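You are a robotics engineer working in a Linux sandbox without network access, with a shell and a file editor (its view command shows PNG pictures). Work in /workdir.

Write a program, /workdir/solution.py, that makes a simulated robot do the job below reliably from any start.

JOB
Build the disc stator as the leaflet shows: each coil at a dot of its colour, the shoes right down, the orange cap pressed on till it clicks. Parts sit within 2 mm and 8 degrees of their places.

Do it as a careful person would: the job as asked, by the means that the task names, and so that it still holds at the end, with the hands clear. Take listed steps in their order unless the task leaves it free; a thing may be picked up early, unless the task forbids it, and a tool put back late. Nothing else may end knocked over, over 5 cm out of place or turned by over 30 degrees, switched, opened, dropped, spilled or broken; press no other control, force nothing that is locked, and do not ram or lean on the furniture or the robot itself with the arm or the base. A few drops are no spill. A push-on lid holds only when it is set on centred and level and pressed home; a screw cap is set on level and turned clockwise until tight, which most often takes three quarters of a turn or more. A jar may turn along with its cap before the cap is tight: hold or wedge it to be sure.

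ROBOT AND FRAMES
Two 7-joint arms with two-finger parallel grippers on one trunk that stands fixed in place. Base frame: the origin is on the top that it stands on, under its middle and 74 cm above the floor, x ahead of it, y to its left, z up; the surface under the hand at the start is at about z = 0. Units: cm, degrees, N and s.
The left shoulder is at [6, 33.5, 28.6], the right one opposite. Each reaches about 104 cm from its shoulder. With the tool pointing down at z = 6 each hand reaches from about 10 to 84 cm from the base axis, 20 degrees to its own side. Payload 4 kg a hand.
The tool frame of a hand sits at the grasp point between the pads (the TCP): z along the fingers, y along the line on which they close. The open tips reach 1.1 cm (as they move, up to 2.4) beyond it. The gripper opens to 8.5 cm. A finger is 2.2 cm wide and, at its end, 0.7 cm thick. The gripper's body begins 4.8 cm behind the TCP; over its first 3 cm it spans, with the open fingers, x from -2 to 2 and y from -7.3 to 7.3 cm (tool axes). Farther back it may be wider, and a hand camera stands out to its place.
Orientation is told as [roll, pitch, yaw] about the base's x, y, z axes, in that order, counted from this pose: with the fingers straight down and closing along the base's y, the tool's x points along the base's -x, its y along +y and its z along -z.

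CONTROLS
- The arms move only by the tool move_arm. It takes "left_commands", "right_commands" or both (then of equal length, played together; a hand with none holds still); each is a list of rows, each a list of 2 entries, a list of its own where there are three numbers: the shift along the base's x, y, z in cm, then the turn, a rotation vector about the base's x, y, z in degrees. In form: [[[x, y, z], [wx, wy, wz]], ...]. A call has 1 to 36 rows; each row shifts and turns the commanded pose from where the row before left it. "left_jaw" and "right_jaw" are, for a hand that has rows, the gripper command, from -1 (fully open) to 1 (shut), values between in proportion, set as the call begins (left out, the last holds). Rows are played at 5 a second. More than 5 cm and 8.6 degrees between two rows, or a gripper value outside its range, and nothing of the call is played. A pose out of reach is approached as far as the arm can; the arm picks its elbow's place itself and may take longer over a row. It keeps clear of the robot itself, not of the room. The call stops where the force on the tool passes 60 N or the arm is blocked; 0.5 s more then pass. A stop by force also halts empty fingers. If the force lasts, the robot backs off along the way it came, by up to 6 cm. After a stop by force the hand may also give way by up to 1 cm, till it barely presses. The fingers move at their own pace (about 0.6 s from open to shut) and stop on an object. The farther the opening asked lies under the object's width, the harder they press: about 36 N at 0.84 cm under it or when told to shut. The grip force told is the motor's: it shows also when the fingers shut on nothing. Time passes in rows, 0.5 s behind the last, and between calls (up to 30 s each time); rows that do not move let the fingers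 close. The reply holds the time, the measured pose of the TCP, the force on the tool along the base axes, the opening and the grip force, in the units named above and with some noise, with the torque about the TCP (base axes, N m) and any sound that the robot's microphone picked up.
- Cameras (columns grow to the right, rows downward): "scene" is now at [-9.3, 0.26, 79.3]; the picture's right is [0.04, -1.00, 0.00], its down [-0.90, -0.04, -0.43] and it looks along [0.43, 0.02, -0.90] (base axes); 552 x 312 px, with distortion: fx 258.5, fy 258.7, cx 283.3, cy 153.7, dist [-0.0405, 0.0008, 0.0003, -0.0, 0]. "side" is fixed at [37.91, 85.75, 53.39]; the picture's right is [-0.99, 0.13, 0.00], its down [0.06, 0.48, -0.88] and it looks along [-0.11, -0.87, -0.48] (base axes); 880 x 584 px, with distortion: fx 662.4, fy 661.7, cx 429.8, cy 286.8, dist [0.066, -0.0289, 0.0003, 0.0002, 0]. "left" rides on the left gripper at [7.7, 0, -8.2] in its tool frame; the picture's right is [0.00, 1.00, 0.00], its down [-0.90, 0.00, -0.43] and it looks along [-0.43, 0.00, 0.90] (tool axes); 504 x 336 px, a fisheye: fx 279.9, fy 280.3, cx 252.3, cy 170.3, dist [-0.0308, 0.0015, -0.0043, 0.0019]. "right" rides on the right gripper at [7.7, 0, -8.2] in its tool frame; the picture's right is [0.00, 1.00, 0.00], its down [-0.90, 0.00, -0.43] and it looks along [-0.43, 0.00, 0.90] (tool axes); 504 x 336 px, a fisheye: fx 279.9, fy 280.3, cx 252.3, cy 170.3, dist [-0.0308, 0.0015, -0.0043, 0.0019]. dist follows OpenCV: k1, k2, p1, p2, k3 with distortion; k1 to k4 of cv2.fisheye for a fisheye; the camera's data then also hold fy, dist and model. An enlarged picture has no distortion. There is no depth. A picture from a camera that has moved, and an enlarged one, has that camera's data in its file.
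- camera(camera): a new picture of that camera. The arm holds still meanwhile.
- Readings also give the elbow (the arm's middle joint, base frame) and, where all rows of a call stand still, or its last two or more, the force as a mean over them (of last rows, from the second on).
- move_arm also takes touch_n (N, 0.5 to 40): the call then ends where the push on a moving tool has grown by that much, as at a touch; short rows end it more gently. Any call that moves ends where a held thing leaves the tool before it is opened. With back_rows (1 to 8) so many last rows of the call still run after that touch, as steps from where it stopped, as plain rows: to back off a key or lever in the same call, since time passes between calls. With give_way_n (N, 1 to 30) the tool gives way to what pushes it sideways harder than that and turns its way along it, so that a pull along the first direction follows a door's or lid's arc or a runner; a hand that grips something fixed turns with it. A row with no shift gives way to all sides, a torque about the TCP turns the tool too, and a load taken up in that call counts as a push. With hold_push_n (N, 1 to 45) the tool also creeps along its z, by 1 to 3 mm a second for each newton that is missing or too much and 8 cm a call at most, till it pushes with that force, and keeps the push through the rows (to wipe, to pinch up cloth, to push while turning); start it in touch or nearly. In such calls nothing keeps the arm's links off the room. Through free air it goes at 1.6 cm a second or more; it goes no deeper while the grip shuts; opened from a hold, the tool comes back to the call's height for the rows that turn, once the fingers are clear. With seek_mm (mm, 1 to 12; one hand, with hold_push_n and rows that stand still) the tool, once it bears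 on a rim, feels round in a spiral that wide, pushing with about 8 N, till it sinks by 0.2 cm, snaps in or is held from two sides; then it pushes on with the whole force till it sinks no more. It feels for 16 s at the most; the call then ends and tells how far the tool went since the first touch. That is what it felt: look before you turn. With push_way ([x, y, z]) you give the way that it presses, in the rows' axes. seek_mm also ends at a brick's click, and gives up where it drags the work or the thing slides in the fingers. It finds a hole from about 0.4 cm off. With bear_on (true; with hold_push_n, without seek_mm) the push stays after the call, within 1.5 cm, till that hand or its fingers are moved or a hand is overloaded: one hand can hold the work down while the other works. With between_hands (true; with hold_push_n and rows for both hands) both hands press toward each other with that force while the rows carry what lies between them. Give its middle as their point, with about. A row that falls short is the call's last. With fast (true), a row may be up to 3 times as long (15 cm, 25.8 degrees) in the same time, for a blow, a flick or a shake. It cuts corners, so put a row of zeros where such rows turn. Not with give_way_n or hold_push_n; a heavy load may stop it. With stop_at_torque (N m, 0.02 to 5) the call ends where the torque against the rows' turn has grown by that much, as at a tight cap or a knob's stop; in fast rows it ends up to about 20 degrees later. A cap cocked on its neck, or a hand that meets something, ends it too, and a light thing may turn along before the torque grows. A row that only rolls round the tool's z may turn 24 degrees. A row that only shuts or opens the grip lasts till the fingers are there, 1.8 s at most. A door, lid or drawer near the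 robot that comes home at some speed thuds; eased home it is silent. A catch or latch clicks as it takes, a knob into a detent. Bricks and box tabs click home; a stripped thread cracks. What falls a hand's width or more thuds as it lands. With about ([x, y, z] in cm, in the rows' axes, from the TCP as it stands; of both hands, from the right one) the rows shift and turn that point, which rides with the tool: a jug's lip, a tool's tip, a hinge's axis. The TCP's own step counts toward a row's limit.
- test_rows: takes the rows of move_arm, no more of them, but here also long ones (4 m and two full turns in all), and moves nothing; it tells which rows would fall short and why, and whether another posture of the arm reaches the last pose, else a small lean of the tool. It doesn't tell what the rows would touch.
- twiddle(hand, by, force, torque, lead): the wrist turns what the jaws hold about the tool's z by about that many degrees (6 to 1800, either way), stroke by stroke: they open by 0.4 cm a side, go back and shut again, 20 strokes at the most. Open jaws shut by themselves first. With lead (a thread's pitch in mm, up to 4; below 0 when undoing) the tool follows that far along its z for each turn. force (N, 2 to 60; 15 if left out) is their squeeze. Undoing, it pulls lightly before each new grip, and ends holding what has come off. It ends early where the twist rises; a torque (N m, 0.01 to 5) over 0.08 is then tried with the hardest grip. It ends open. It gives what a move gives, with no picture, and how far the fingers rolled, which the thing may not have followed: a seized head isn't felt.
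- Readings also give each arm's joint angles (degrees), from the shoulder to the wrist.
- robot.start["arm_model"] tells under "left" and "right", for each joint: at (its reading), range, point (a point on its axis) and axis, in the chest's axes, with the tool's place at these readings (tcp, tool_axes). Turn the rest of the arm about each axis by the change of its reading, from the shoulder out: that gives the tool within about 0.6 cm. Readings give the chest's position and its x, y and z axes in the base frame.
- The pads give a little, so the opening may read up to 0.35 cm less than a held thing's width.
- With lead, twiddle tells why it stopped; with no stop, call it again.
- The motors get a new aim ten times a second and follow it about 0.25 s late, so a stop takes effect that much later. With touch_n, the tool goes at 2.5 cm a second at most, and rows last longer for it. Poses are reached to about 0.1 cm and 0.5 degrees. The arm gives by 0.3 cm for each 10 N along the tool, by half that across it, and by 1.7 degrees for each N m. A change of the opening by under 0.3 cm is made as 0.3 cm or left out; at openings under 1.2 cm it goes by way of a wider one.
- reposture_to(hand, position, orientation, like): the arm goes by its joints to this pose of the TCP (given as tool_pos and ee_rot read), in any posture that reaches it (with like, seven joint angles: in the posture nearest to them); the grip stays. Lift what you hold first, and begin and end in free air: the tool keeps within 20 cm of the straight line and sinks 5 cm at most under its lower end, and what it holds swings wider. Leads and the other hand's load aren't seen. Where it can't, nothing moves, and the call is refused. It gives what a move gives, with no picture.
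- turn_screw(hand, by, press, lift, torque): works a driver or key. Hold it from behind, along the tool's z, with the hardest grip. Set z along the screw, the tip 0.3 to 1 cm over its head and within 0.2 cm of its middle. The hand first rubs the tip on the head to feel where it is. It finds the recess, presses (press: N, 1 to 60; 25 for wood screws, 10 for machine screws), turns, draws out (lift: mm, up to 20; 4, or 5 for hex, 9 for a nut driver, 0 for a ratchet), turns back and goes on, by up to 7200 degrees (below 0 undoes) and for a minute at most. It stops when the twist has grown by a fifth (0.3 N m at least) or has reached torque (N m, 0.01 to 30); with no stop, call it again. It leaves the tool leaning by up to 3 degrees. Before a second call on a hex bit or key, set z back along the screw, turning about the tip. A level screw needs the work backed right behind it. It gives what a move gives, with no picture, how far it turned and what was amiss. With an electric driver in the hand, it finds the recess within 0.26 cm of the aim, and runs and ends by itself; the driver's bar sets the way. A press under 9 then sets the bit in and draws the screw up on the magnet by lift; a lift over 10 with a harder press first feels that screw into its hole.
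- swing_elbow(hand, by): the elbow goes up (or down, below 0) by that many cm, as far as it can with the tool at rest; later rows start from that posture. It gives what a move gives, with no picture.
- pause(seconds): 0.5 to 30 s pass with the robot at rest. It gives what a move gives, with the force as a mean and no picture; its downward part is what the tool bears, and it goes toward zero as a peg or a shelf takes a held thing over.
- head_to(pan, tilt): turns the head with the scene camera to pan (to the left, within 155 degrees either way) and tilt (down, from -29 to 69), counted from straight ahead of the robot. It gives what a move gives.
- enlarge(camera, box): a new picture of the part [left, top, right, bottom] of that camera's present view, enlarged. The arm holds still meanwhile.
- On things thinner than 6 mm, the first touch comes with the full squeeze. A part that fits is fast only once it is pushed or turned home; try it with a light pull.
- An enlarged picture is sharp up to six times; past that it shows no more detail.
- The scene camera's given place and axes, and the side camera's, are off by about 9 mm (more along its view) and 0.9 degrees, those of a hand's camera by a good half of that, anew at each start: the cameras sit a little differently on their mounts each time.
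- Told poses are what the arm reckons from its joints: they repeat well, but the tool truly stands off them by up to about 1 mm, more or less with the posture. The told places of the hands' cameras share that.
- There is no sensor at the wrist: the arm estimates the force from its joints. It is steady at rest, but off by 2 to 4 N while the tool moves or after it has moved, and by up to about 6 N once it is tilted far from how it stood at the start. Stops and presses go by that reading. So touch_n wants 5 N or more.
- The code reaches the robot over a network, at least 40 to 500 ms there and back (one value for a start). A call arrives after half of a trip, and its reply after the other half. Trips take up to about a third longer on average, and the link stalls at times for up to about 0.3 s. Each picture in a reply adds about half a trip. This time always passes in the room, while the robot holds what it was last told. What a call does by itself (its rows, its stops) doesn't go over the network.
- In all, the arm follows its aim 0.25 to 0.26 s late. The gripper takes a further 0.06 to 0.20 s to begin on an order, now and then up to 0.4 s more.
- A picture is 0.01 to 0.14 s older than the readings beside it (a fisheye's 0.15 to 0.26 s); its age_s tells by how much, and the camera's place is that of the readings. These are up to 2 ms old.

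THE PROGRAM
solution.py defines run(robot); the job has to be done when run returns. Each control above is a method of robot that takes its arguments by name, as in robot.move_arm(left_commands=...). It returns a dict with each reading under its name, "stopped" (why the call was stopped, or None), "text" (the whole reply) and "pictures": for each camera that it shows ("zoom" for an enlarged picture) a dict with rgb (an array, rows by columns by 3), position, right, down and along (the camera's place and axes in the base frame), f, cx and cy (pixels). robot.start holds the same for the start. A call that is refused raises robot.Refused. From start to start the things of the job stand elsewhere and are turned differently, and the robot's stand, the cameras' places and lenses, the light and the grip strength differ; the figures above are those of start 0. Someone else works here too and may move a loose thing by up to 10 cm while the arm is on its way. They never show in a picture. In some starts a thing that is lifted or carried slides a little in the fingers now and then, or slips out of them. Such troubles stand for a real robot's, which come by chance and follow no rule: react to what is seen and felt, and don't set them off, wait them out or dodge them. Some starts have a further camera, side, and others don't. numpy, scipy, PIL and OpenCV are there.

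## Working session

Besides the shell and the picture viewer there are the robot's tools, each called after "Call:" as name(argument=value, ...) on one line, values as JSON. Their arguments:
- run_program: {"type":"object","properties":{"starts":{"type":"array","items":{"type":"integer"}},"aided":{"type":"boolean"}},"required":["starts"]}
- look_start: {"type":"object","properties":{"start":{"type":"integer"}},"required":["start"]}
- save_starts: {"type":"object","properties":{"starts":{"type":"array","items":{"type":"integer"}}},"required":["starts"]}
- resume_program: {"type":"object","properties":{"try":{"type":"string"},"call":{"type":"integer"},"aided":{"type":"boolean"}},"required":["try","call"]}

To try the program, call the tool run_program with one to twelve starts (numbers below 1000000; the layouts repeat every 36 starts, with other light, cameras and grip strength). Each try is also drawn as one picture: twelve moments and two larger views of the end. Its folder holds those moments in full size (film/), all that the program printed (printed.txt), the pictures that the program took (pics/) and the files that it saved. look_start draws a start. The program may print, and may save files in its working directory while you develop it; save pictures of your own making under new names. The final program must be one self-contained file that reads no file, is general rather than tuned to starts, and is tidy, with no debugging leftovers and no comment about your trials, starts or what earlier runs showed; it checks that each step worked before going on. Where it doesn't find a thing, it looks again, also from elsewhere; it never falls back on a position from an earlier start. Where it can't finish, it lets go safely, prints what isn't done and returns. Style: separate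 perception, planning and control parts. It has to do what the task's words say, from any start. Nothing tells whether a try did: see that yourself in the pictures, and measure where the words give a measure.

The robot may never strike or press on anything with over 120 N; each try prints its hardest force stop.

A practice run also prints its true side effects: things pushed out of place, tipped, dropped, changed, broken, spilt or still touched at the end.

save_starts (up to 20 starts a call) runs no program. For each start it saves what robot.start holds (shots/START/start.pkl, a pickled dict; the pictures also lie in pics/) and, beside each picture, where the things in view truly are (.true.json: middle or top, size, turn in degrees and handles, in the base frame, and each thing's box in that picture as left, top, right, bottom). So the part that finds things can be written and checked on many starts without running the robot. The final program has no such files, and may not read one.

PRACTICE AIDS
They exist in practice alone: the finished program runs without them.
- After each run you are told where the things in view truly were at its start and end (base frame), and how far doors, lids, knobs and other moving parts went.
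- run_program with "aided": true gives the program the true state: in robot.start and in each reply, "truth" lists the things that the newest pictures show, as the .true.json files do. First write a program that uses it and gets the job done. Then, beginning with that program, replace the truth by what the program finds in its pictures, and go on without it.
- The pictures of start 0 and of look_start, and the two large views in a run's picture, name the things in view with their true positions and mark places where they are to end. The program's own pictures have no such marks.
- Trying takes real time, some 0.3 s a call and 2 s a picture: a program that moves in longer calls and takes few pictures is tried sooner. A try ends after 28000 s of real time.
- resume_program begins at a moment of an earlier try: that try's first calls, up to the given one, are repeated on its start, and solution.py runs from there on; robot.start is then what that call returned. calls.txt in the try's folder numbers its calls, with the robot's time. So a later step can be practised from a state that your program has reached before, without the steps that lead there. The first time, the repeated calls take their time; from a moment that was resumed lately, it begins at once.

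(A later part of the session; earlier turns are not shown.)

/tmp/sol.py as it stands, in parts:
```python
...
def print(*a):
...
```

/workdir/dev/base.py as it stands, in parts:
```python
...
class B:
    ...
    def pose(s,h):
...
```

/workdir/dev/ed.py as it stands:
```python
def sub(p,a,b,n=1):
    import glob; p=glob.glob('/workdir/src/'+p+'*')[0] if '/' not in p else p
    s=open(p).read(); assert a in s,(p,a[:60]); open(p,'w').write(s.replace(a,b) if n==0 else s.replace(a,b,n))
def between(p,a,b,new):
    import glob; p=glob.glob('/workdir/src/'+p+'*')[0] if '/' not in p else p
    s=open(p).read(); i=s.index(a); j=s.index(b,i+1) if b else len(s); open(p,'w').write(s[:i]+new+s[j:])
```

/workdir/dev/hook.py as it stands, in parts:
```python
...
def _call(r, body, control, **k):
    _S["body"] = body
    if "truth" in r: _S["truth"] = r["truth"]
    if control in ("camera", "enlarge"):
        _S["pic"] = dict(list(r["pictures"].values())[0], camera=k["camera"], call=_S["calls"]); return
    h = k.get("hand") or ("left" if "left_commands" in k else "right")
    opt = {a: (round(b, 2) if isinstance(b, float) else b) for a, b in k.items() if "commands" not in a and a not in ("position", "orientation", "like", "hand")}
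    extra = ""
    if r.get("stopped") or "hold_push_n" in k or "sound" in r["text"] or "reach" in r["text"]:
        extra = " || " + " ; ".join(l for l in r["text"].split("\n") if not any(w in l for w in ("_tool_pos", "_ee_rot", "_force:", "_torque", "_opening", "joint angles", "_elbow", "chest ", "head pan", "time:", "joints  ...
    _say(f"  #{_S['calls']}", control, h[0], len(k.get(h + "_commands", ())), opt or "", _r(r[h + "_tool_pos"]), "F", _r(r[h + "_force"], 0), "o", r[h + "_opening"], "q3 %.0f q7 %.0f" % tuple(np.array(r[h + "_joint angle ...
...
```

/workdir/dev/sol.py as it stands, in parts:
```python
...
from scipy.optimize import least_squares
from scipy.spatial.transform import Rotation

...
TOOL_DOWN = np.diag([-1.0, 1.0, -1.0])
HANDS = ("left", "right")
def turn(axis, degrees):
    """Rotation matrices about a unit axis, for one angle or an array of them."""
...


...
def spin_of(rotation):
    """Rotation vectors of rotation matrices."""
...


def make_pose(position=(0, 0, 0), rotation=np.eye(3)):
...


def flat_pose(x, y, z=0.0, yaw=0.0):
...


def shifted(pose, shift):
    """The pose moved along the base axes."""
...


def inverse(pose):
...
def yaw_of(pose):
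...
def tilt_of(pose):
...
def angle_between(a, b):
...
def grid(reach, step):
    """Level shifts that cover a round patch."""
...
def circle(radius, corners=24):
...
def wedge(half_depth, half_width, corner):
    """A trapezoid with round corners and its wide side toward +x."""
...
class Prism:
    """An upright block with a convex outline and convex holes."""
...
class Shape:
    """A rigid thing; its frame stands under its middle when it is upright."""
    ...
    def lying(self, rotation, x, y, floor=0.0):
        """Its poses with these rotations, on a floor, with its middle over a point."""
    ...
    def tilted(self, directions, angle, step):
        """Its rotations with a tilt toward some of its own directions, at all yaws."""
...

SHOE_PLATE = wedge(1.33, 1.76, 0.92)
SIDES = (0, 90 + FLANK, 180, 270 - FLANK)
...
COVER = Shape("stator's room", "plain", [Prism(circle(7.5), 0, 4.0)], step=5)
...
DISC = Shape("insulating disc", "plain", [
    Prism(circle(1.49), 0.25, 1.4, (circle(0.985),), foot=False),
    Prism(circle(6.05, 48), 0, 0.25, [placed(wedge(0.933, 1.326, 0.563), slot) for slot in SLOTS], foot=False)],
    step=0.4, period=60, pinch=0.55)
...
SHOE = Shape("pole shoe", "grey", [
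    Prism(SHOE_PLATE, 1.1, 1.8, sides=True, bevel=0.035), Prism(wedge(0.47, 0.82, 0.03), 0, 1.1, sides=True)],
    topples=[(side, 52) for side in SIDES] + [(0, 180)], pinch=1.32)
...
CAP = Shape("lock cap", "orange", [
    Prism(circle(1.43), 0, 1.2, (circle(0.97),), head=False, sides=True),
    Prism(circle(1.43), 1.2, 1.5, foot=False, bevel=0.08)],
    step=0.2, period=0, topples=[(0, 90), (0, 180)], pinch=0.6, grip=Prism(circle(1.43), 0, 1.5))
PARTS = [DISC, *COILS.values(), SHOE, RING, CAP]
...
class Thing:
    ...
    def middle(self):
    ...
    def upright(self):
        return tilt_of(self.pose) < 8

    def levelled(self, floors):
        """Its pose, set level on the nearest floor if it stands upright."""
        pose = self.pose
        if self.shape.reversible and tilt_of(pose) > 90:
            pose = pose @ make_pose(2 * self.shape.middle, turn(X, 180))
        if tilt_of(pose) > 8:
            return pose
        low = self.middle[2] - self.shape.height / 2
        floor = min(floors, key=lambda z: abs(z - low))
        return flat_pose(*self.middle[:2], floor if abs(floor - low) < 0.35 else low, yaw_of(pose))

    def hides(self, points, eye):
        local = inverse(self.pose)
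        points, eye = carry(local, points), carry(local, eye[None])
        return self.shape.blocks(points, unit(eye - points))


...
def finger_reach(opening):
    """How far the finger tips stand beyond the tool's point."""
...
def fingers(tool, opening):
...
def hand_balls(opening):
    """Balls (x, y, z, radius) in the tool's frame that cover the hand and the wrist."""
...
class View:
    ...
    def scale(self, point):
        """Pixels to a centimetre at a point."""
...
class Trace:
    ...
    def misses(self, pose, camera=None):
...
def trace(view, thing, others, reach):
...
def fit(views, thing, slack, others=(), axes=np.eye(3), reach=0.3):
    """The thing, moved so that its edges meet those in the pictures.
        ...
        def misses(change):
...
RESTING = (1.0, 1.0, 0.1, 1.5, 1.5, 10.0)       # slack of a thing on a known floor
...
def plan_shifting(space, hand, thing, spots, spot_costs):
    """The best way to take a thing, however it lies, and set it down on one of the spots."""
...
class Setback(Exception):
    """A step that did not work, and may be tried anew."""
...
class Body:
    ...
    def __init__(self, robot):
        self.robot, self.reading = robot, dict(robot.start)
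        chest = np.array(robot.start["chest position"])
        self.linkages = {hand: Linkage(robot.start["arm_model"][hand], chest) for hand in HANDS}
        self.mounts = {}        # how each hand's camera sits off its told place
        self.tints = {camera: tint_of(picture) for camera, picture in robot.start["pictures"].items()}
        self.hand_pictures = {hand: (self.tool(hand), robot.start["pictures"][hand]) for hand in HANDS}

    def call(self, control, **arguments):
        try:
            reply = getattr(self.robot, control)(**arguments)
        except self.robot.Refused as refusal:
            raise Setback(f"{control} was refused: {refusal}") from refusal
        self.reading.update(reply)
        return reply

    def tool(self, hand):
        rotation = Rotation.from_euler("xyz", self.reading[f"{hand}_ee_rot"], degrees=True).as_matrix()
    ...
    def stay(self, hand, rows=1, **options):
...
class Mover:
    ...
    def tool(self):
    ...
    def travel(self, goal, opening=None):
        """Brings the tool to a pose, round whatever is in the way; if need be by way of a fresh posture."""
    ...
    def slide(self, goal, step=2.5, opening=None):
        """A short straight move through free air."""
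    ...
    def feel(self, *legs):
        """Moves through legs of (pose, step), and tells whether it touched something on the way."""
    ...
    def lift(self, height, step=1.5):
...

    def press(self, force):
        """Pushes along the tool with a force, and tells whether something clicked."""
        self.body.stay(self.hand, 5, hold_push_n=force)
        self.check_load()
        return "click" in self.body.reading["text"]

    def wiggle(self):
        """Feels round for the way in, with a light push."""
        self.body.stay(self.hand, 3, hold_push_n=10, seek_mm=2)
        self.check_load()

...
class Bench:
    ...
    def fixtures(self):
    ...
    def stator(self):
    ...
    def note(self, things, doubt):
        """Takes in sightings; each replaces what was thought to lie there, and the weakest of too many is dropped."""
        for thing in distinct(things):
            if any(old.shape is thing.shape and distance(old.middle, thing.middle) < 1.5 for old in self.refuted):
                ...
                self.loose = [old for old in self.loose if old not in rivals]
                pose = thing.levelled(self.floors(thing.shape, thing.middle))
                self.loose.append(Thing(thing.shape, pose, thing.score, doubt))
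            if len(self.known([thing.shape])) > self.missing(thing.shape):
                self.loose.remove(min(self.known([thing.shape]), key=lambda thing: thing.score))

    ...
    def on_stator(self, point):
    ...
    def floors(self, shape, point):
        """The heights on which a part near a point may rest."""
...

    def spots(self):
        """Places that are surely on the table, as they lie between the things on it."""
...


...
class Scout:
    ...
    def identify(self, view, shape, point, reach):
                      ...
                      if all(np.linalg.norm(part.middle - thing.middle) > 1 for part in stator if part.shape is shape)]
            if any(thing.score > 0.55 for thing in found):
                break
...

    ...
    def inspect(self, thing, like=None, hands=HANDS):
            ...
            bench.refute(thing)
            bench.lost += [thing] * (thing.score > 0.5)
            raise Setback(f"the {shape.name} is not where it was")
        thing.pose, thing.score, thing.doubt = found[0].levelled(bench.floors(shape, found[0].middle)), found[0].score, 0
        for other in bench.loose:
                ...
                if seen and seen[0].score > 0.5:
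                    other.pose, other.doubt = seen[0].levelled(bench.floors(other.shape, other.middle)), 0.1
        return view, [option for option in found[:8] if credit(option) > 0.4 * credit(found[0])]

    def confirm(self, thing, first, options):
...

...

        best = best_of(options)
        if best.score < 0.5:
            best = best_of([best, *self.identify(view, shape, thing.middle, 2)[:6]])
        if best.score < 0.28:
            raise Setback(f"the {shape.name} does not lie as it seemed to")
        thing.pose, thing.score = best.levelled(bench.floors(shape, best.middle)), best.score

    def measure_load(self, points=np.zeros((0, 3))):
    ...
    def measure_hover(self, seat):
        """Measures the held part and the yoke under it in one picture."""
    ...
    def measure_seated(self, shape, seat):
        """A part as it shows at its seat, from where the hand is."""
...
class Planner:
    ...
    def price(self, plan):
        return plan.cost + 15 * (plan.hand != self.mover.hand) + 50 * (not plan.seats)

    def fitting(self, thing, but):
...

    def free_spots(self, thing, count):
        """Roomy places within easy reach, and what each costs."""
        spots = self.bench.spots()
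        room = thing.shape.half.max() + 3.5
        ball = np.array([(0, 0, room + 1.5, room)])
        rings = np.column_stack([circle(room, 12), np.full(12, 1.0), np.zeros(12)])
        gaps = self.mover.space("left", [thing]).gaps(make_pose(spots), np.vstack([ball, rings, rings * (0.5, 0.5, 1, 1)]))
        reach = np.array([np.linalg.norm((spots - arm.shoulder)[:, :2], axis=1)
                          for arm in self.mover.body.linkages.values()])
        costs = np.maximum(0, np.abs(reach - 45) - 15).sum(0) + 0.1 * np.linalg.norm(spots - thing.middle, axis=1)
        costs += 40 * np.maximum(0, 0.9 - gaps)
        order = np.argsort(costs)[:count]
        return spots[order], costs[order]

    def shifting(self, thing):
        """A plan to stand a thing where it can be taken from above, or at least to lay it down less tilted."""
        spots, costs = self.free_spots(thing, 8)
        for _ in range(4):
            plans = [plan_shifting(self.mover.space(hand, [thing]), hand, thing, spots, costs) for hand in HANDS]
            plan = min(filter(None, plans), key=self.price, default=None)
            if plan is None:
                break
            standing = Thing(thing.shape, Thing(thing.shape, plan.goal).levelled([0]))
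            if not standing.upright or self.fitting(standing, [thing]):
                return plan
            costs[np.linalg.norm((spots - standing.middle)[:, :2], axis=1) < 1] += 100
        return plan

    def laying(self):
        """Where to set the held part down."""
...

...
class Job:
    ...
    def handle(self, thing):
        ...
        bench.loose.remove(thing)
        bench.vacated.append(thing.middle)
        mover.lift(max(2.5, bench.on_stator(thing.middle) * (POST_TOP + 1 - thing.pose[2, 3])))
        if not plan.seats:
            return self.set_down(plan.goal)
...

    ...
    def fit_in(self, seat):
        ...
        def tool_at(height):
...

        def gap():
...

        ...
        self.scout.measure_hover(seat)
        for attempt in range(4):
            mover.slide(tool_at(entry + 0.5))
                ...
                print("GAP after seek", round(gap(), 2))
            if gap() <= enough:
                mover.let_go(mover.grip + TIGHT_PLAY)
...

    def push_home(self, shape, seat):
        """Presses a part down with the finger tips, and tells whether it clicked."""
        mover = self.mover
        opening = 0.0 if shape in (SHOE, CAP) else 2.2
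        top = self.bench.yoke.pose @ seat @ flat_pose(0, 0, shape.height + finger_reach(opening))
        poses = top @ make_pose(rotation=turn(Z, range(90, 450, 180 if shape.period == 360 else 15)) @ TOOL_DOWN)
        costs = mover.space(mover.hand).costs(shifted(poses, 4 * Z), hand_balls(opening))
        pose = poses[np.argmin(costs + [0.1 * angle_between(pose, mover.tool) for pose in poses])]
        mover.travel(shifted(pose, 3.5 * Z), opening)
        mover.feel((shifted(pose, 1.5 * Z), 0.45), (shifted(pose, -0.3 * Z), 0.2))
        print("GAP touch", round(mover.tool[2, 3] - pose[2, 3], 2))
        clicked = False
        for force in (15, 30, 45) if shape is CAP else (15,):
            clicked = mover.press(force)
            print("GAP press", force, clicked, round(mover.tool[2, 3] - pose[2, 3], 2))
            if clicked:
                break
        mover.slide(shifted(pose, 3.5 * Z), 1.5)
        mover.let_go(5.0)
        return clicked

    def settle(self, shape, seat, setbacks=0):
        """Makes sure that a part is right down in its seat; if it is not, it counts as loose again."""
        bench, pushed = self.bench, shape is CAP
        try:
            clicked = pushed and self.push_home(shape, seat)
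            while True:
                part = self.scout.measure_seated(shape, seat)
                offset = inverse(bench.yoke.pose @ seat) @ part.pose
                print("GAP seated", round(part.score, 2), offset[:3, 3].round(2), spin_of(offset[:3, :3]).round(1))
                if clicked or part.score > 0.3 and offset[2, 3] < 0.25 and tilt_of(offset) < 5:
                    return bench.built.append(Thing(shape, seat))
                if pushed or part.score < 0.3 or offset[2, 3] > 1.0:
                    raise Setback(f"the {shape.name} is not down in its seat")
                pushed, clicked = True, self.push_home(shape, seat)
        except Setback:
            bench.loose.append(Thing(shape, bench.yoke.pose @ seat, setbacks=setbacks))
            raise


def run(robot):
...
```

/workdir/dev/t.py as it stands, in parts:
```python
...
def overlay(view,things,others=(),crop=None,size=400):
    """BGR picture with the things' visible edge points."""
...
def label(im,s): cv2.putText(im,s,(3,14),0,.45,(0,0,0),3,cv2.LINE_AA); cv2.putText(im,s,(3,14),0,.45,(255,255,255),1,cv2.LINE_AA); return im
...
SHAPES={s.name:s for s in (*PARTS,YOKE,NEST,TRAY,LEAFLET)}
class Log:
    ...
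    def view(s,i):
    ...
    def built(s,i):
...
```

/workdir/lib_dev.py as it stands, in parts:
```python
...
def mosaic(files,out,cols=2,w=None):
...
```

View /tmp/m.png

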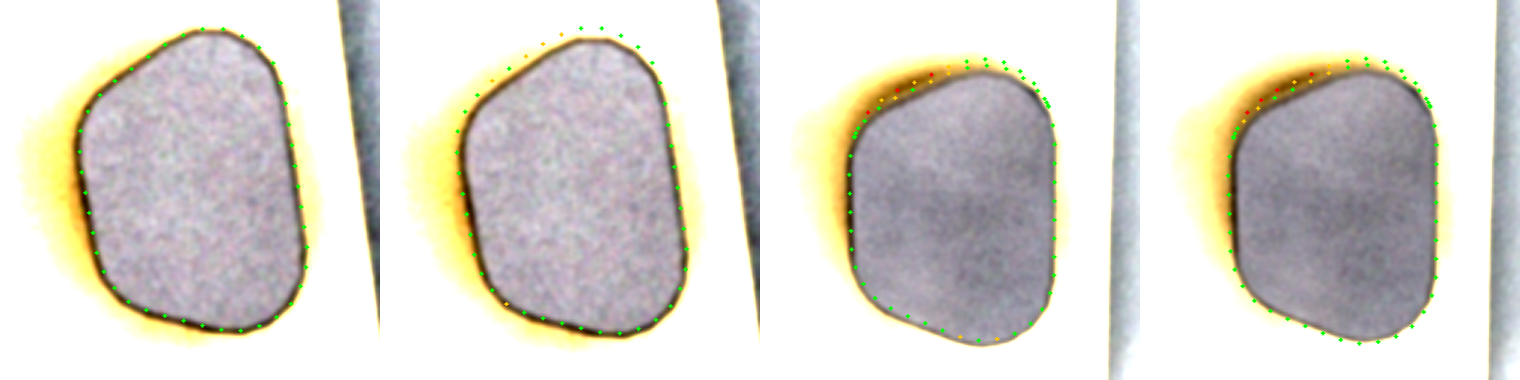

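```bash
cd /workdir && cat > /tmp/a.py <<'EOF'
import sys; sys.path.insert(0,'/workdir/dev')
from t import *
L=Log('013_start1')
ims=[]
for i in (204,449):
    f=[f for f in L.fits if f['views'][-1]==i]
    T=[Thing(SHAPES[x['name']],x['pose'],x['score']) for x in f]
    v=L.view(i); print(v.size, v.scale(T[0].middle))
    ims+=[overlay(v,T,T+L.built(i),crop=(T[0].middle,3.2),size=760), overlay(v,T[:1],T[:1]+fingers(make_pose(v.eye),0)*0,crop=(T[0].middle,3.2),size=760)]
    ims[-1]=overlay(v,[Thing(SHOE,shifted(T[0].pose,(0,0,0)))],[Thing(COVER,flat_pose(*T[0].middle[:2],6))],crop=(T[0].middle,3.2),size=760)
    ims[-1]=np.clip(255*(ims[-1]/255.)**.6,0,255).astype('u1');ims[-2]=np.clip(255*(ims[-2]/255.)**.6,0,255).astype('u1')
mosaic(ims,'/tmp/m.png',2,760)
EOF
python /tmp/a.py
```

```text
[474 474] 33.475650147349654
[476 476] 33.46963966960836
```

View /tmp/m.png

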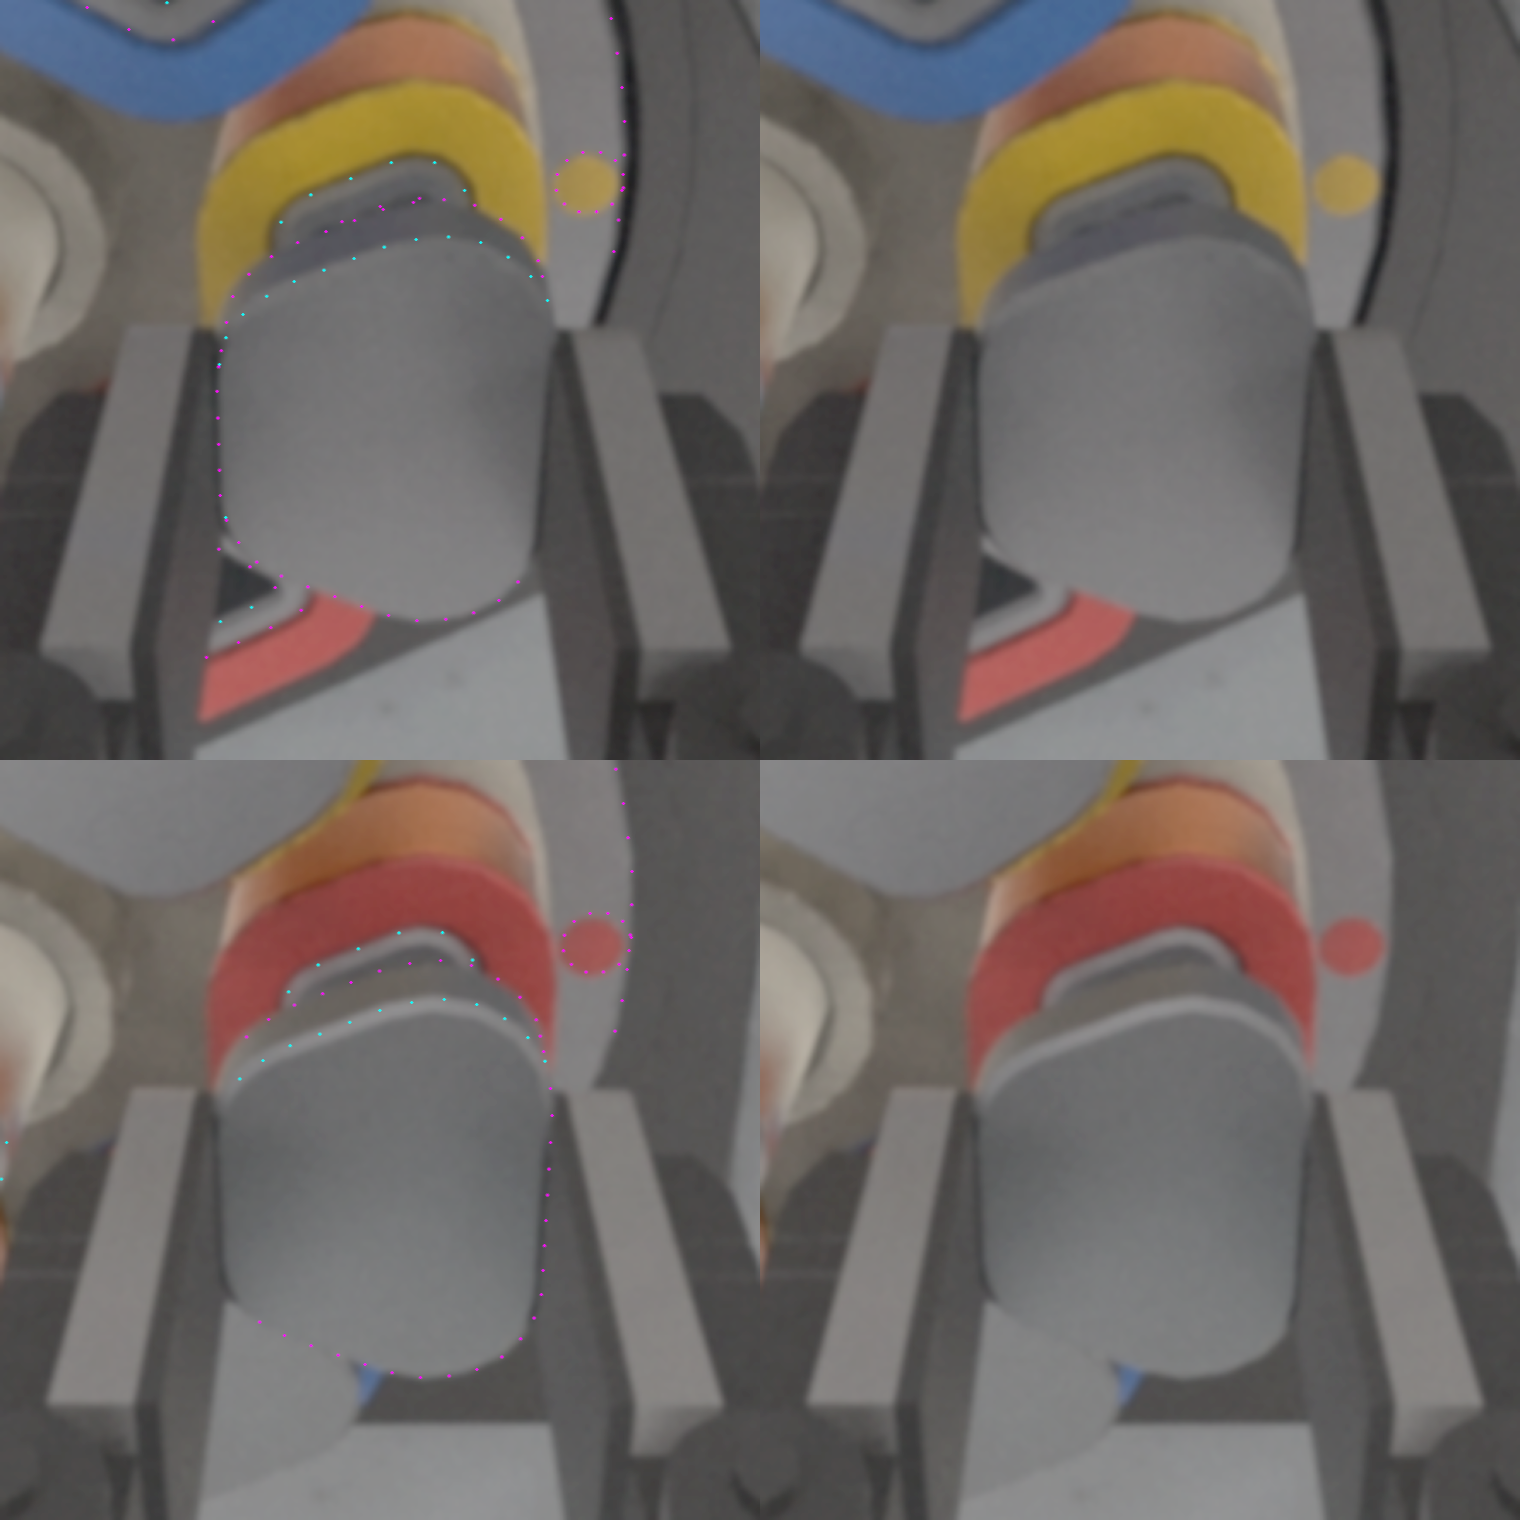

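```bash
cd /workdir && cat > dev/shoegeo.py <<'EOF'
import sys; sys.path.insert(0,'/workdir/dev')
from t import *
data=[]
for run in sys.argv[1:]:
    L=Log(run); prev=None
    for f in L.fits:
        if f['name']!='pole shoe': continue
        i=f['views'][-1]; e=L.views[i]
        if f['by']=='refit' and prev!='refit' and f['score']>.55 and tilt_of(f['start'])<3 and tilt_of(e['tool'])>176:
            data.append(('held',L.view(i),f['start'],f['pose']))
        if f['by']=='best_of' and f['score']>.7 and tilt_of(f['pose'])<5 and abs(f['pose'][2,3])<.2 and not any(d[1].index==i for d in data):
            data.append(('table',L.view(i),Thing(SHOE,f['pose']).levelled([0]),f['pose']))
        prev=f['by']
print(len(data))
def mk(d,w,r,lo,bev): return Shape('s','grey',[Prism(wedge(d,w,r),lo,1.8,sides=True,bevel=bev),Prism(wedge(.47,.82,.03),0,lo,sides=True)],step=.15)
def run(p,show=False):
    S=mk(*p); out=[]
    for kind,v,st,_ in data:
        ax=v.tool[:3,:3]; t=Thing(S,st)
        a=fit([v],t,(.3,.3,.001,.01,.01,3),(),ax,.3)
        b=fit([v],a,(.5,.5,.6,1,6,3),(),ax,.1)
        out.append([*((b.middle-a.middle)@ax),(spin_of(b.pose[:3,:3]@a.pose[:3,:3].T)@ax)[1],a.score])
    out=np.array(out); k=np.array([d[0]=='held' for d in data])
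    print(p,'held',out[k].mean(0),'sd',out[k].std(0)[[2,3]],'table',out[~k].mean(0),'sd',out[~k].std(0)[[2,3]])
for p in [(1.33,1.76,.92,1.1,.035),(1.35,1.78,.95,1.1,.035),(1.31,1.74,.9,1.1,.035),(1.33,1.72,.92,1.1,.035),(1.35,1.74,.92,1.1,.035),(1.33,1.76,.92,1.2,.035),(1.33,1.76,.92,1.1,.08),(1.35,1.78,.97,1.15,.08),(1.35,1.78,1.0,1.1,.1),(1.33,1.76,1.0,1.1,.035),(1.33,1.76,.92,1.1,0)]: run(p)
EOF
python dev/shoegeo.py 013_start1 012_start0; grep "jaw': 0.[5-9]" runs/013_start1/log.txt | awk '{print $8, $(NF-4)}' | sort | uniq -c
```

```text
16
(1.33, 1.76, 0.92, 1.1, 0.035) held [-0.13  0.01  0.17 -2.46  0.72] sd [0.06 0.34] table [-0.03 -0.    0.04 -1.33  0.83] sd [0.09 1.21]
(1.35, 1.78, 0.95, 1.1, 0.035) held [-0.19  0.02  0.24 -2.34  0.71] sd [0.09 1.  ] table [-0.04 -0.01  0.06 -0.67  0.82] sd [0.15 1.37]
(1.31, 1.74, 0.9, 1.1, 0.035) held [-0.05  0.    0.05 -2.28  0.72] sd [0.05 0.42] table [-0.   -0.    0.02 -0.52  0.82] sd [0.15 1.93]
(1.33, 1.72, 0.92, 1.1, 0.035) held [-0.08  0.01  0.08 -3.78  0.7 ] sd [0.06 0.4 ] table [-0.03 -0.    0.08 -0.47  0.82] sd [0.14 2.59]
(1.35, 1.74, 0.92, 1.1, 0.035) held [-0.16  0.02  0.2  -3.41  0.69] sd [0.08 0.94] table [-0.02 -0.01  0.09  0.01  0.78] sd [0.18 3.21]
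(1.33, 1.76, 0.92, 1.2, 0.035) held [-0.06  0.    0.06 -1.74  0.72] sd [0.06 0.65] table [-0.03  0.    0.08 -0.23  0.8 ] sd [0.18 1.65]
(1.33, 1.76, 0.92, 1.1, 0.08) held [-0.07  0.01  0.08 -2.23  0.72] sd [0.05 0.42] table [-0.03 -0.    0.06 -0.09  0.81] sd [0.18 1.85]
(1.35, 1.78, 0.97, 1.15, 0.08) held [-0.08  0.01  0.08 -1.84  0.72] sd [0.05 0.55] table [ 0.01 -0.01 -0.02 -1.17  0.83] sd [0.16 1.11]
(1.35, 1.78, 1.0, 1.1, 0.1) held [-0.06  0.01  0.05 -2.01  0.7 ] sd [0.06 0.31] table [-0.06  0.01  0.11 -0.49  0.81] sd [0.12 2.31]
(1.33, 1.76, 1.0, 1.1, 0.035) held [-0.05  0.01  0.04 -2.63  0.68] sd [0.08 0.33] table [-0.03  0.    0.04  0.45  0.82] sd [0.11 3.09]
(1.33, 1.76, 0.92, 1.1, 0) held [-0.09  0.01  0.14 -0.88  0.7 ] sd [0.11 2.12] table [-0.05 -0.    0.08 -0.93  0.83] sd [0.09 1.41]
      1 0.53} 3.45
      1 0.58} 3.21
      7 0.59} 3.24
      2 0.65} 3.0
     27 0.68} 2.85
      1 0.69} 2.76
      1 0.73} 1.11
      1 0.73} 1.2
      6 0.73} 2.67
      5 0.73} 2.73
```

```bash
cd /workdir && python - <<'EOF'
import re
s=open('dev/shoegeo.py').read()
s=s[:s.index('for p in [(1.33')]+'''
def cost(p):
    S=mk(*p); c=[]
    for kind,v,st,_ in data:
        a=fit([v],Thing(S,st),(.3,.3,.001,.01,.01,3),(),v.tool[:3,:3],.2); t=trace(v,a,(),2.5)
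        m=t.misses(a.pose)/v.scale(a.middle); c.append(np.average(np.log1p((m/.025)**2),weights=t.weights))
    return np.mean(c)
p=np.array((1.33,1.76,.92,1.15,.06)); best=cost(p); st=np.array((.015,.015,.04,.04,.03))
for it in range(5):
    for k in range(5):
        for s in (1,-1):
            q=p.copy(); q[k]+=s*st[k]; c=cost(q)
            if c<best: best,p=c,q; break
    print(p.round(3).tolist(),round(best,3)); st*=.8
run(p.round(3).tolist())
'''
open('/tmp/b.py','w').write(s)
EOF
python /tmp/b.py 013_start1 012_start0
```

```text
16
[1.33, 1.775, 0.92, 1.15, 0.06] 0.563
[1.33, 1.787, 0.92, 1.182, 0.06] 0.523
[1.32, 1.797, 0.92, 1.182, 0.079] 0.497
[1.32, 1.797, 0.92, 1.162, 0.079] 0.497
[1.32, 1.797, 0.904, 1.162, 0.091] 0.487
[1.32, 1.797, 0.904, 1.162, 0.091] held [-0.02  0.    0.03 -0.23  0.73] sd [0.05 0.55] table [ 0.01 -0.01 -0.01  0.52  0.83] sd [0.14 0.71]
```

```bash
cd /workdir && cat > /tmp/a.py <<'EOF'
import sys; sys.path.insert(0,'/workdir/dev')
from t import *
L=Log('013_start1')
ims=[]
fs=[f for f in L.fits if f['name']=='lock cap' and f['by'] in('refit','best_of') and f['score']>.6]
print([(f['by'],f['views'][-1]) for f in fs][:14])
for i in (477,479,482,554,488,462):
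    f=[f for f in L.fits if f['views'][-1]==i and f['name'] in('lock cap','connection ring')]
    if not f: continue
    f=max(f,key=lambda f:f['score'])
    T=[Thing(SHAPES[f['name']],f['pose'],f['score'])]
    ims+=[label(overlay(L.view(i),T,T,crop=(T[0].middle,2.6),size=500),str(i))]
mosaic(ims,'/tmp/m.png',3,500)
EOF
python /tmp/a.py
```

```text
[('best_of', 476), ('best_of', 476), ('refit', 479), ('refit', 482), ('best_of', 487), ('best_of', 487), ('best_of', 496), ('best_of', 496), ('refit', 505), ('refit', 508), ('best_of', 513), ('best_of', 522), ('best_of', 536), ('best_of', 536)]
```

View /tmp/m.png

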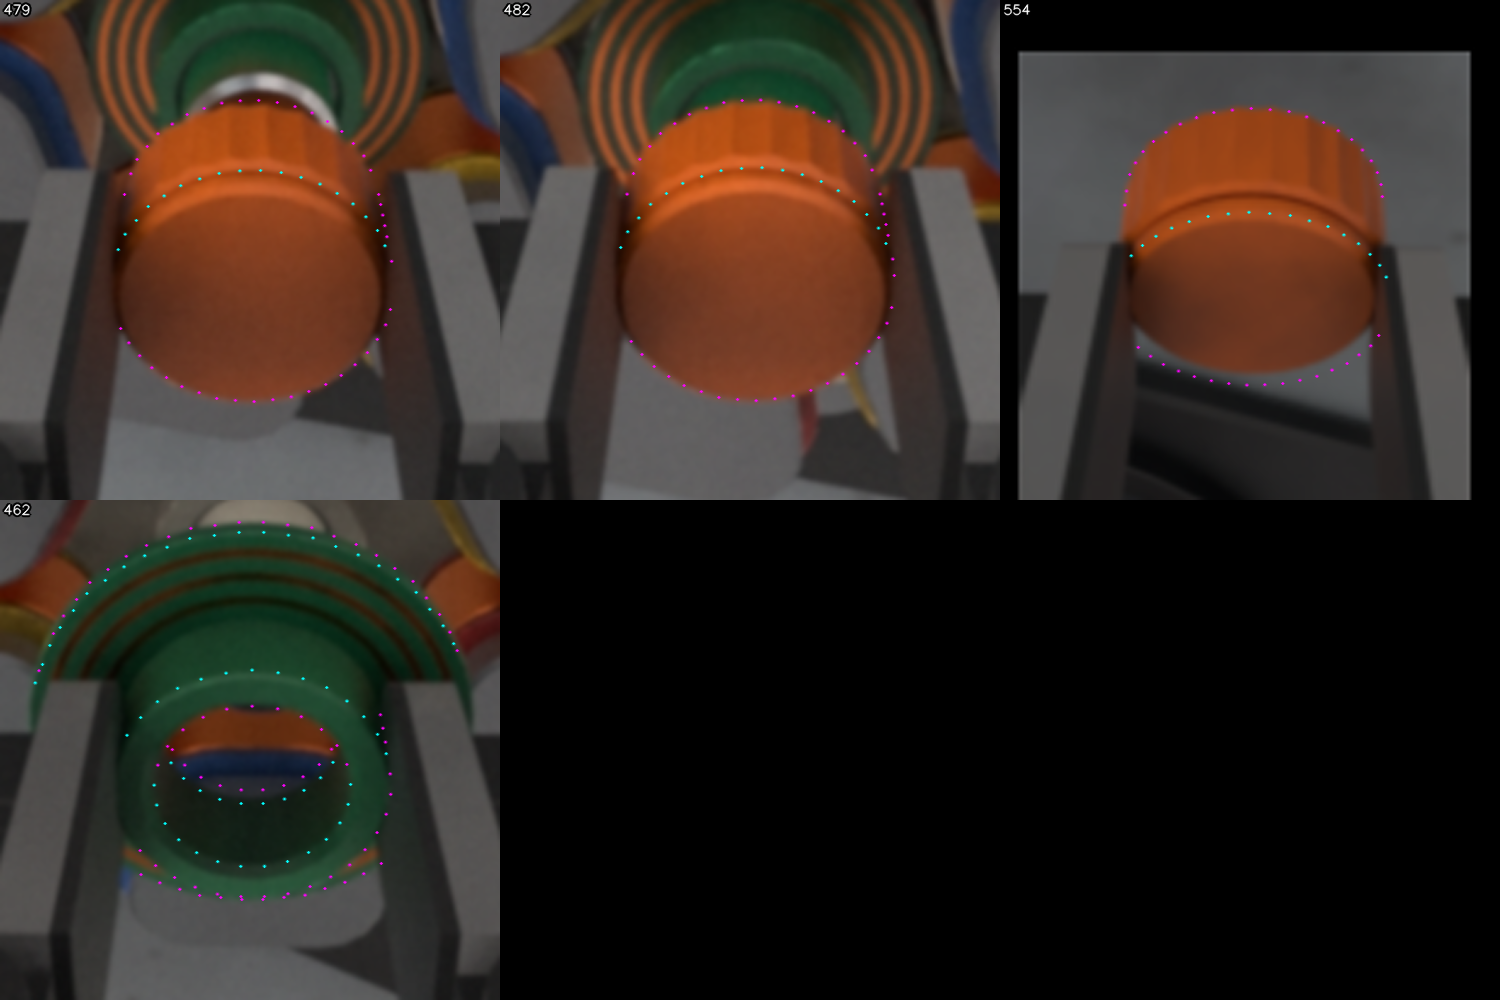

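```bash
cd /workdir && cat > /tmp/b.py <<'EOF'
import sys; sys.path.insert(0,'/workdir/dev')
from t import *
data=[]
L=Log('013_start1'); prev=None
for f in L.fits:
    if f['name']!='lock cap': continue
    i=f['views'][-1]; e=L.views[i]
    if f['by']=='refit' and prev!='refit' and f['score']>.55 and i not in(505,554) and len([d for d in data if d[0]=='held'])<6:
        data.append(('held',L.view(i),f['start'],f['pose']))
    if f['by']=='best_of' and f['score']>.7 and tilt_of(f['pose'])<5 and abs(f['pose'][2,3])<.2 and not any(d[1].index==i for d in data) and len(data)<12:
        data.append(('table',L.view(i),Thing(CAP,f['pose']).levelled([0]),f['pose']))
    prev=f['by']
print([d[0] for d in data])
def mk(r,h,r2,bev): return Shape('s','orange',[Prism(circle(r),0,h,(circle(.97),),head=False,sides=True),Prism(circle(r2),h,1.5,foot=False,bevel=bev)],step=.2,period=0)
def run(p):
    S=mk(*p); out=[]
    for kind,v,st,_ in data:
        ax=v.tool[:3,:3]; t=Thing(S,st)
        a=fit([v],t,(.3,.3,.001,.01,.01,3),(),ax,.3)
        b=fit([v],a,(.5,.5,.6,1,6,3),(),ax,.1)
        out.append([*((b.middle-a.middle)@ax),(spin_of(b.pose[:3,:3]@a.pose[:3,:3].T)@ax)[1],a.score])
    out=np.array(out); k=np.array([d[0]=='held' for d in data])
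    print(p,'held',out[k].mean(0),'sd',out[k].std(0)[[2,3]],'table',out[~k].mean(0),'sd',out[~k].std(0)[[2,3]])
def cost(p):
    S=mk(*p); c=[]
    for kind,v,st,_ in data:
        a=fit([v],Thing(S,st),(.3,.3,.001,.01,.01,3),(),v.tool[:3,:3],.2); t=trace(v,a,(),2.5)
        m=t.misses(a.pose)/v.scale(a.middle); c.append(np.average(np.log1p((m/.025)**2),weights=t.weights))
    return np.mean(c)
run((1.43,1.2,1.43,.08))
p=np.array((1.43,1.2,1.33,.04)); best=cost(p); st=np.array((.015,.05,.02,.03))
for it in range(5):
    for k in range(4):
        for s in (1,-1):
            q=p.copy(); q[k]+=s*st[k]; c=cost(q)
            if c<best: best,p=c,q; break
    print(p.round(3).tolist(),round(best,3)); st*=.8
run(p.round(3).tolist())
EOF
python /tmp/b.py
```

```text
['held', 'table', 'held', 'held', 'held', 'held', 'held', 'table']
(1.43, 1.2, 1.43, 0.08) held [-0.15 -0.01  0.18 -0.79  0.77] sd [0.02 0.74] table [-0.17 -0.    0.26 -2.11  0.93] sd [0.01 0.54]
[1.445, 1.2, 1.31, 0.04] 0.296
[1.457, 1.2, 1.31, 0.04] 0.274
[1.457, 1.2, 1.31, 0.04] 0.274
[1.457, 1.2, 1.31, 0.04] 0.274
[1.457, 1.2, 1.31, 0.04] 0.274
[1.457, 1.2, 1.31, 0.04] held [-0.01 -0.    0.02  0.15  0.84] sd [0.02 0.14] table [-0.   -0.    0.01  0.51  0.94] sd [0.02 0.47]
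```

```bash
cd /workdir && cat > /tmp/e.py <<'EOF'
import sys; sys.path.insert(0,'/workdir/dev')
from ed import *
sub('s0','from scipy.spatial.transform','from scipy.spatial import Delaunay\nfrom scipy.spatial.transform')
sub('s1','wedge(1.33, 1.76, 0.92)','wedge(1.32, 1.8, 0.905)')
sub('s1','Prism(SHOE_PLATE, 1.1, 1.8, sides=True, bevel=0.035), Prism(wedge(0.47, 0.82, 0.03), 0, 1.1, sides=True)','Prism(SHOE_PLATE, 1.16, 1.8, sides=True, bevel=0.09), Prism(wedge(0.47, 0.82, 0.03), 0, 1.16, sides=True)')
sub('s1','Prism(circle(1.43), 0, 1.2,','Prism(circle(1.455), 0, 1.2,')
sub('s1','Prism(circle(1.43), 1.2, 1.5, foot=False, bevel=0.08)','Prism(circle(1.31), 1.2, 1.5, foot=False, bevel=0.04)')
sub('s1','grip=Prism(circle(1.43), 0, 1.5)','grip=Prism(circle(1.44), 0, 1.5)')
between('s1','    def levelled(','    def hides(','''    def levelled(self, floors):
        """Its pose, set level if it stands upright, and onto the nearest floor if that is near."""
        pose = self.pose
        if self.shape.reversible and tilt_of(pose) > 90:
            pose = pose @ make_pose(rotation=turn(X, 180))
        pose = self.shape.lying(pose[:3, :3] if tilt_of(pose) > 8 else turn(Z, yaw_of(pose)), *self.middle[:2])
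        low = self.middle[2] - Thing(self.shape, pose).middle[2]
        floor = min(floors, key=lambda z: abs(z - low), default=low)
        return shifted(pose, Z * (floor if abs(floor - low) < 0.6 else low))

''')
sub('s1','''        return tilt_of(self.pose) < 8

''','''        return tilt_of(self.pose) < 8

    @property
    def convincing(self):
        return self.score > (0.8 if self.shape is DISC else 0.55)

''')
# control
sub('s5','''        self.mounts = {} ''','''        self.clicks = 0         # how often something was heard to snap in
        self.mounts = {} ''')
sub('s5','''        self.reading.update(reply)
''','''        self.reading.update(reply)
        self.clicks += any(line.startswith("heard") and ("snap" in line or "click" in line)
                           for line in reply["text"].splitlines())
''')
between('s5','    def press(','    def wiggle(','''    def press(self, force):
        self.body.stay(self.hand, 5, hold_push_n=force)

''')
# bench
sub('s6','''                pose = thing.levelled(self.floors(thing.shape, thing.middle))
                self.loose.append(Thing(thing.shape, pose, thing.score, doubt))
''','''                self.loose.append(Thing(thing.shape, self.resting(thing), thing.score, doubt))
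''')
between('s6','    def spots(',None,'''    def resting(self, thing):
        """A part's measured pose, made to agree with the floor under it."""
        propped = self.on_stator(thing.middle) and not thing.upright
        return thing.levelled(() if propped else self.floors(thing.shape, thing.middle))

    def spots(self):
        """Places that are surely on the table, as they lie between the things on it."""
        places = [*self.vacated, *(thing.middle for thing in self.fixtures() + self.loose if thing.score > 0.6)]
        spots = self.nest.pose[:3, 3] * (1, 1, 0) + grid(45, 3)
        return spots[Delaunay(np.vstack([places, X, Y])[:, :2]).find_simplex(spots[:, :2]) >= 0]


''')
# scout
sub('s7','if any(thing.score > 0.55 for thing in found):','if any(thing.convincing for thing in found):')
sub('s7','''            bench.lost += [thing] * (thing.score > 0.5)
''','''            if thing.score > 0.5:
                bench.lost.append(thing)
''')
sub('s7','found[0].levelled(bench.floors(shape, found[0].middle)), found[0].score, 0','bench.resting(found[0]), found[0].score, 0')
sub('s7','seen[0].levelled(bench.floors(other.shape, other.middle)), 0.1','bench.resting(seen[0]), 0.1')
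sub('s7','''        if best.score < 0.5:
''','''        if not best.convincing:
''')
sub('s7','''        thing.pose, thing.score = best.levelled(bench.floors(shape, best.middle)), best.score
''','''        close = fit([view], Thing(shape, bench.resting(best)), RESTING, bench.stator(), reach=0.4)
        thing.pose, thing.score = bench.resting(close if close.score > best.score - 0.15 else best), best.score
''')
# job
between('s8','    def free_spots(','    def laying(','''    def free_spots(self, thing, count):
        """Roomy places within easy reach, and what each costs."""
        spots, space = self.bench.spots(), self.mover.space("left", [thing])
        footprint = np.insert(grid(thing.shape.radius, 0.8) + 0.3 * Z, 3, 0, axis=1)
        gaps = space.gaps(make_pose(spots), footprint, space.blocks)
        reach = np.array([np.linalg.norm((spots - arm.shoulder)[:, :2], axis=1)
                          for arm in self.mover.body.linkages.values()])
        costs = np.maximum(0, np.abs(reach - 45) - 15).sum(0) + 0.1 * np.linalg.norm(spots - thing.middle, axis=1)
        costs += np.where(gaps > 0.7, 8 * (4 - gaps), np.inf)
        order = np.argsort(costs)[:count]
        return spots[order], costs[order]

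    def shifting(self, thing):
        """A plan to stand a thing where it can be taken from above, or at least to lay it down less tilted."""
        spots, costs = self.free_spots(thing, 12)
        for _ in range(4):
            plans = [plan_shifting(self.mover.space(hand, [thing]), hand, thing, spots, costs) for hand in HANDS]
            plan = min(filter(None, plans), key=self.price, default=None)
            if plan is None:
                return None
            standing = Thing(thing.shape, Thing(thing.shape, plan.goal).levelled([0]))
            onward = self.fitting(standing, [thing])
            plan.cost += onward.cost if onward else 100
            if onward or not standing.upright:
                break
            costs[np.linalg.norm((spots - standing.middle)[:, :2], axis=1) < 4] += 100
        return plan

''')
sub('s8','50 * (not plan.seats)','45 * (not plan.seats)')
between('s8','        for attempt in range(4):','            if gap() <= enough:','''        for _ in range(3):
            mover.slide(tool_at(entry + 0.5))
            self.scout.measure_hover(seat)
            mover.feel((tool_at(entry + 0.3), 0.1), (tool_at(entry - 0.3), 0.1),
                       (tool_at(max(lowest + 0.05, 0.35)), 0.3), (tool_at(lowest), 0.12))
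            print("GAP", shape.name, round(gap(), 2), "entry", round(entry, 2))
            if gap() > enough:
                mover.wiggle()
                print("GAP after seek", round(gap(), 2))
''')
between('s8','    def push_home(','def run(','''    def push_home(self, shape, seat):
        """Presses a part down with the finger tips; the cap harder and harder, till it clicks."""
        mover, clicks = self.mover, self.body.clicks
        opening = 0.0 if shape in (SHOE, CAP) else 2.2
        top = self.bench.yoke.pose @ seat @ flat_pose(0, 0, shape.height + finger_reach(opening))
        poses = top @ make_pose(rotation=turn(Z, range(90, 450, 180 if shape.period == 360 else 15)) @ TOOL_DOWN)
        costs = mover.space(mover.hand).costs(shifted(poses, 4 * Z), hand_balls(opening))
        pose = poses[np.argmin(costs + [0.1 * angle_between(pose, mover.tool) for pose in poses])]
        mover.travel(shifted(pose, 3.5 * Z), opening)
        mover.feel((shifted(pose, 1.5 * Z), 0.45), (shifted(pose, -0.3 * Z), 0.2))
        print("GAP touch", round(mover.tool[2, 3] - pose[2, 3], 2))
        for force in (15, 25, 35, 45) if shape is CAP else (15,):
            if self.body.clicks == clicks:
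                mover.press(force)
                print("GAP press", force, self.body.clicks, round(mover.tool[2, 3] - pose[2, 3], 2))
        mover.lift(4)
        mover.slide(shifted(pose, 3.5 * Z), opening=5.0)

    def settle(self, shape, seat, setbacks=0):
        """Makes sure that a part is right down in its seat; if it is not, it counts as loose again."""
        bench, pushed = self.bench, shape is CAP
        try:
            if pushed:
                self.push_home(shape, seat)
            while True:
                part = self.scout.measure_seated(shape, seat)
                offset = inverse(bench.yoke.pose @ seat) @ part.pose
                print("GAP seated", round(part.score, 2), offset[:3, 3].round(2), spin_of(offset[:3, :3]).round(1))
                down = part.score > 0.3 and offset[2, 3] < 0.25 and tilt_of(offset) < 5
                if self.body.clicks if shape is CAP else down:
                    return bench.built.append(Thing(shape, seat))
                if pushed or part.score < 0.3 or offset[2, 3] > 1.0:
                    raise Setback(f"the {shape.name} is not down in its seat")
                pushed = True
                self.push_home(shape, seat)
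        except Setback:
            bench.loose.append(Thing(shape, bench.yoke.pose @ seat, setbacks=setbacks))
            raise


''')
sub('s8','''        bench.vacated.append(thing.middle)
''','''        bench.vacated.append(thing.middle)
        self.body.clicks = 0
''')
sub('dev/hook.py','"sound" in r["text"]','"heard" in r["text"]')
EOF
sed -i "s#'dev/hook.py'#'/workdir/dev/hook.py'#" /tmp/e.py; python /tmp/e.py && python dev/p1.py 1 2 12 20 31 35
```

```text
1 [24. 17.] <l insu 35,34 l7 c63>rrrr<r red  10,-1 l35 c69>r<l yell 12,-11 l0 c24>r<l blue 23,-17 l0 c16>r<r pole 26,50 l28 c42>r<r pole 26,44 l21 c35>r<r pole 26,39 l14 c31>r<l pole 12,54 l21 c42>r<r pole 20,44 l21 c47>r<r pole 20,39 l14 c42>rrr 13s
2 [24. 17.] <l insu 35,34 l7 c49>rrrrr<r red  11,5 l21 c52>r<l blue 20,-9 l0 c15>rl<l pole 26,44 l28 c40>r<r pole 26,39 l14 c27>r<l pole 11,53 l35 c33>r<r pole 20,44 l21 c47>r<r pole 20,39 l14 c40>r<l conn 13,-20 l7 c32>rr 13s
12 [29. 22.] <l insu 40,38 l7 c44>rrrrrr<r yell 9,4 l35 c52>rll<l pole 31,44 l21 c34>r<l pole 24,61 l14 c271><l pole 25,50 l21 c35>r<r pole 25,44 l21 c33>r<r pole 44,13 l0 c15>rrr 9s
20 [24. 17.] <l insu 35,34 l7 c42>rrrl<l red  20,-9 l0 c19>r<r yell 14,1 l14 c31>r<l blue 13,-12 l0 c18>r<r pole 26,50 l28 c39>r<r pole 26,44 l21 c33>r<r pole 26,39 l14 c26>r<r pole 18,56 l42 c48>r<r pole 20,44 l21 c47>r<r pole 20,39 l14 c40>rrr 13s
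31 [19. 12.] rrll<l red  8,-8 l7 c46>r<r yell 15,-1 l14 c43>r<l blue 8,-23 l14 c51>r<r pole 21,45 l21 c42>r<r pole 21,40 l14 c38>r<r pole 21,34 l7 c30>r<r pole 15,45 l28 c59>r<r pole 15,40 l28 c63>r<r pole 15,34 l28 c59>r<r conn 31,-20 l14 c35>rr 12s
35 [24. 22.] <l insu 35,38 l7 c154><l insu 36,46 l7 c151><l insu 36,46 l7 c151><l insu 36,46 l7 c151><l insu 36,46 l7 c151><l insu 36,46 l7 c151><l insu 36,46 l7 c151><l insu 36,46 l7 c151><l insu 36,46 l7 c151><l insu 36,46 l7 c151><l insu 36,46 l7 c151><l insu 36,46 l7 c151><l insu 36,46 l7 c151><l insu 36,46 l7 c151><l insu 36,46 l7 c151><l insu 36,46 l7 c151><l insu 36,46 l7 c151><l insu 36,46 l7 c151><l insu 36,46 l7 c151><l insu 36,46 l7 c151><l insu 36,46 l7 c151><l insu 36,46 l7 c151><l insu 36,46 l7 c151><l insu 36,46 l7 c151><l insu 36,46 l7 c151><l insu 36,46 l7 c151><l insu 36,46 l7 c151><l insu 36,46 l7 c151><l insu 36,46 l7 c151><l insu 36,46 l7 c151><l insu 36,46 l7 c151>rl<l conn 24,-23 l0 c25>r 107s
```

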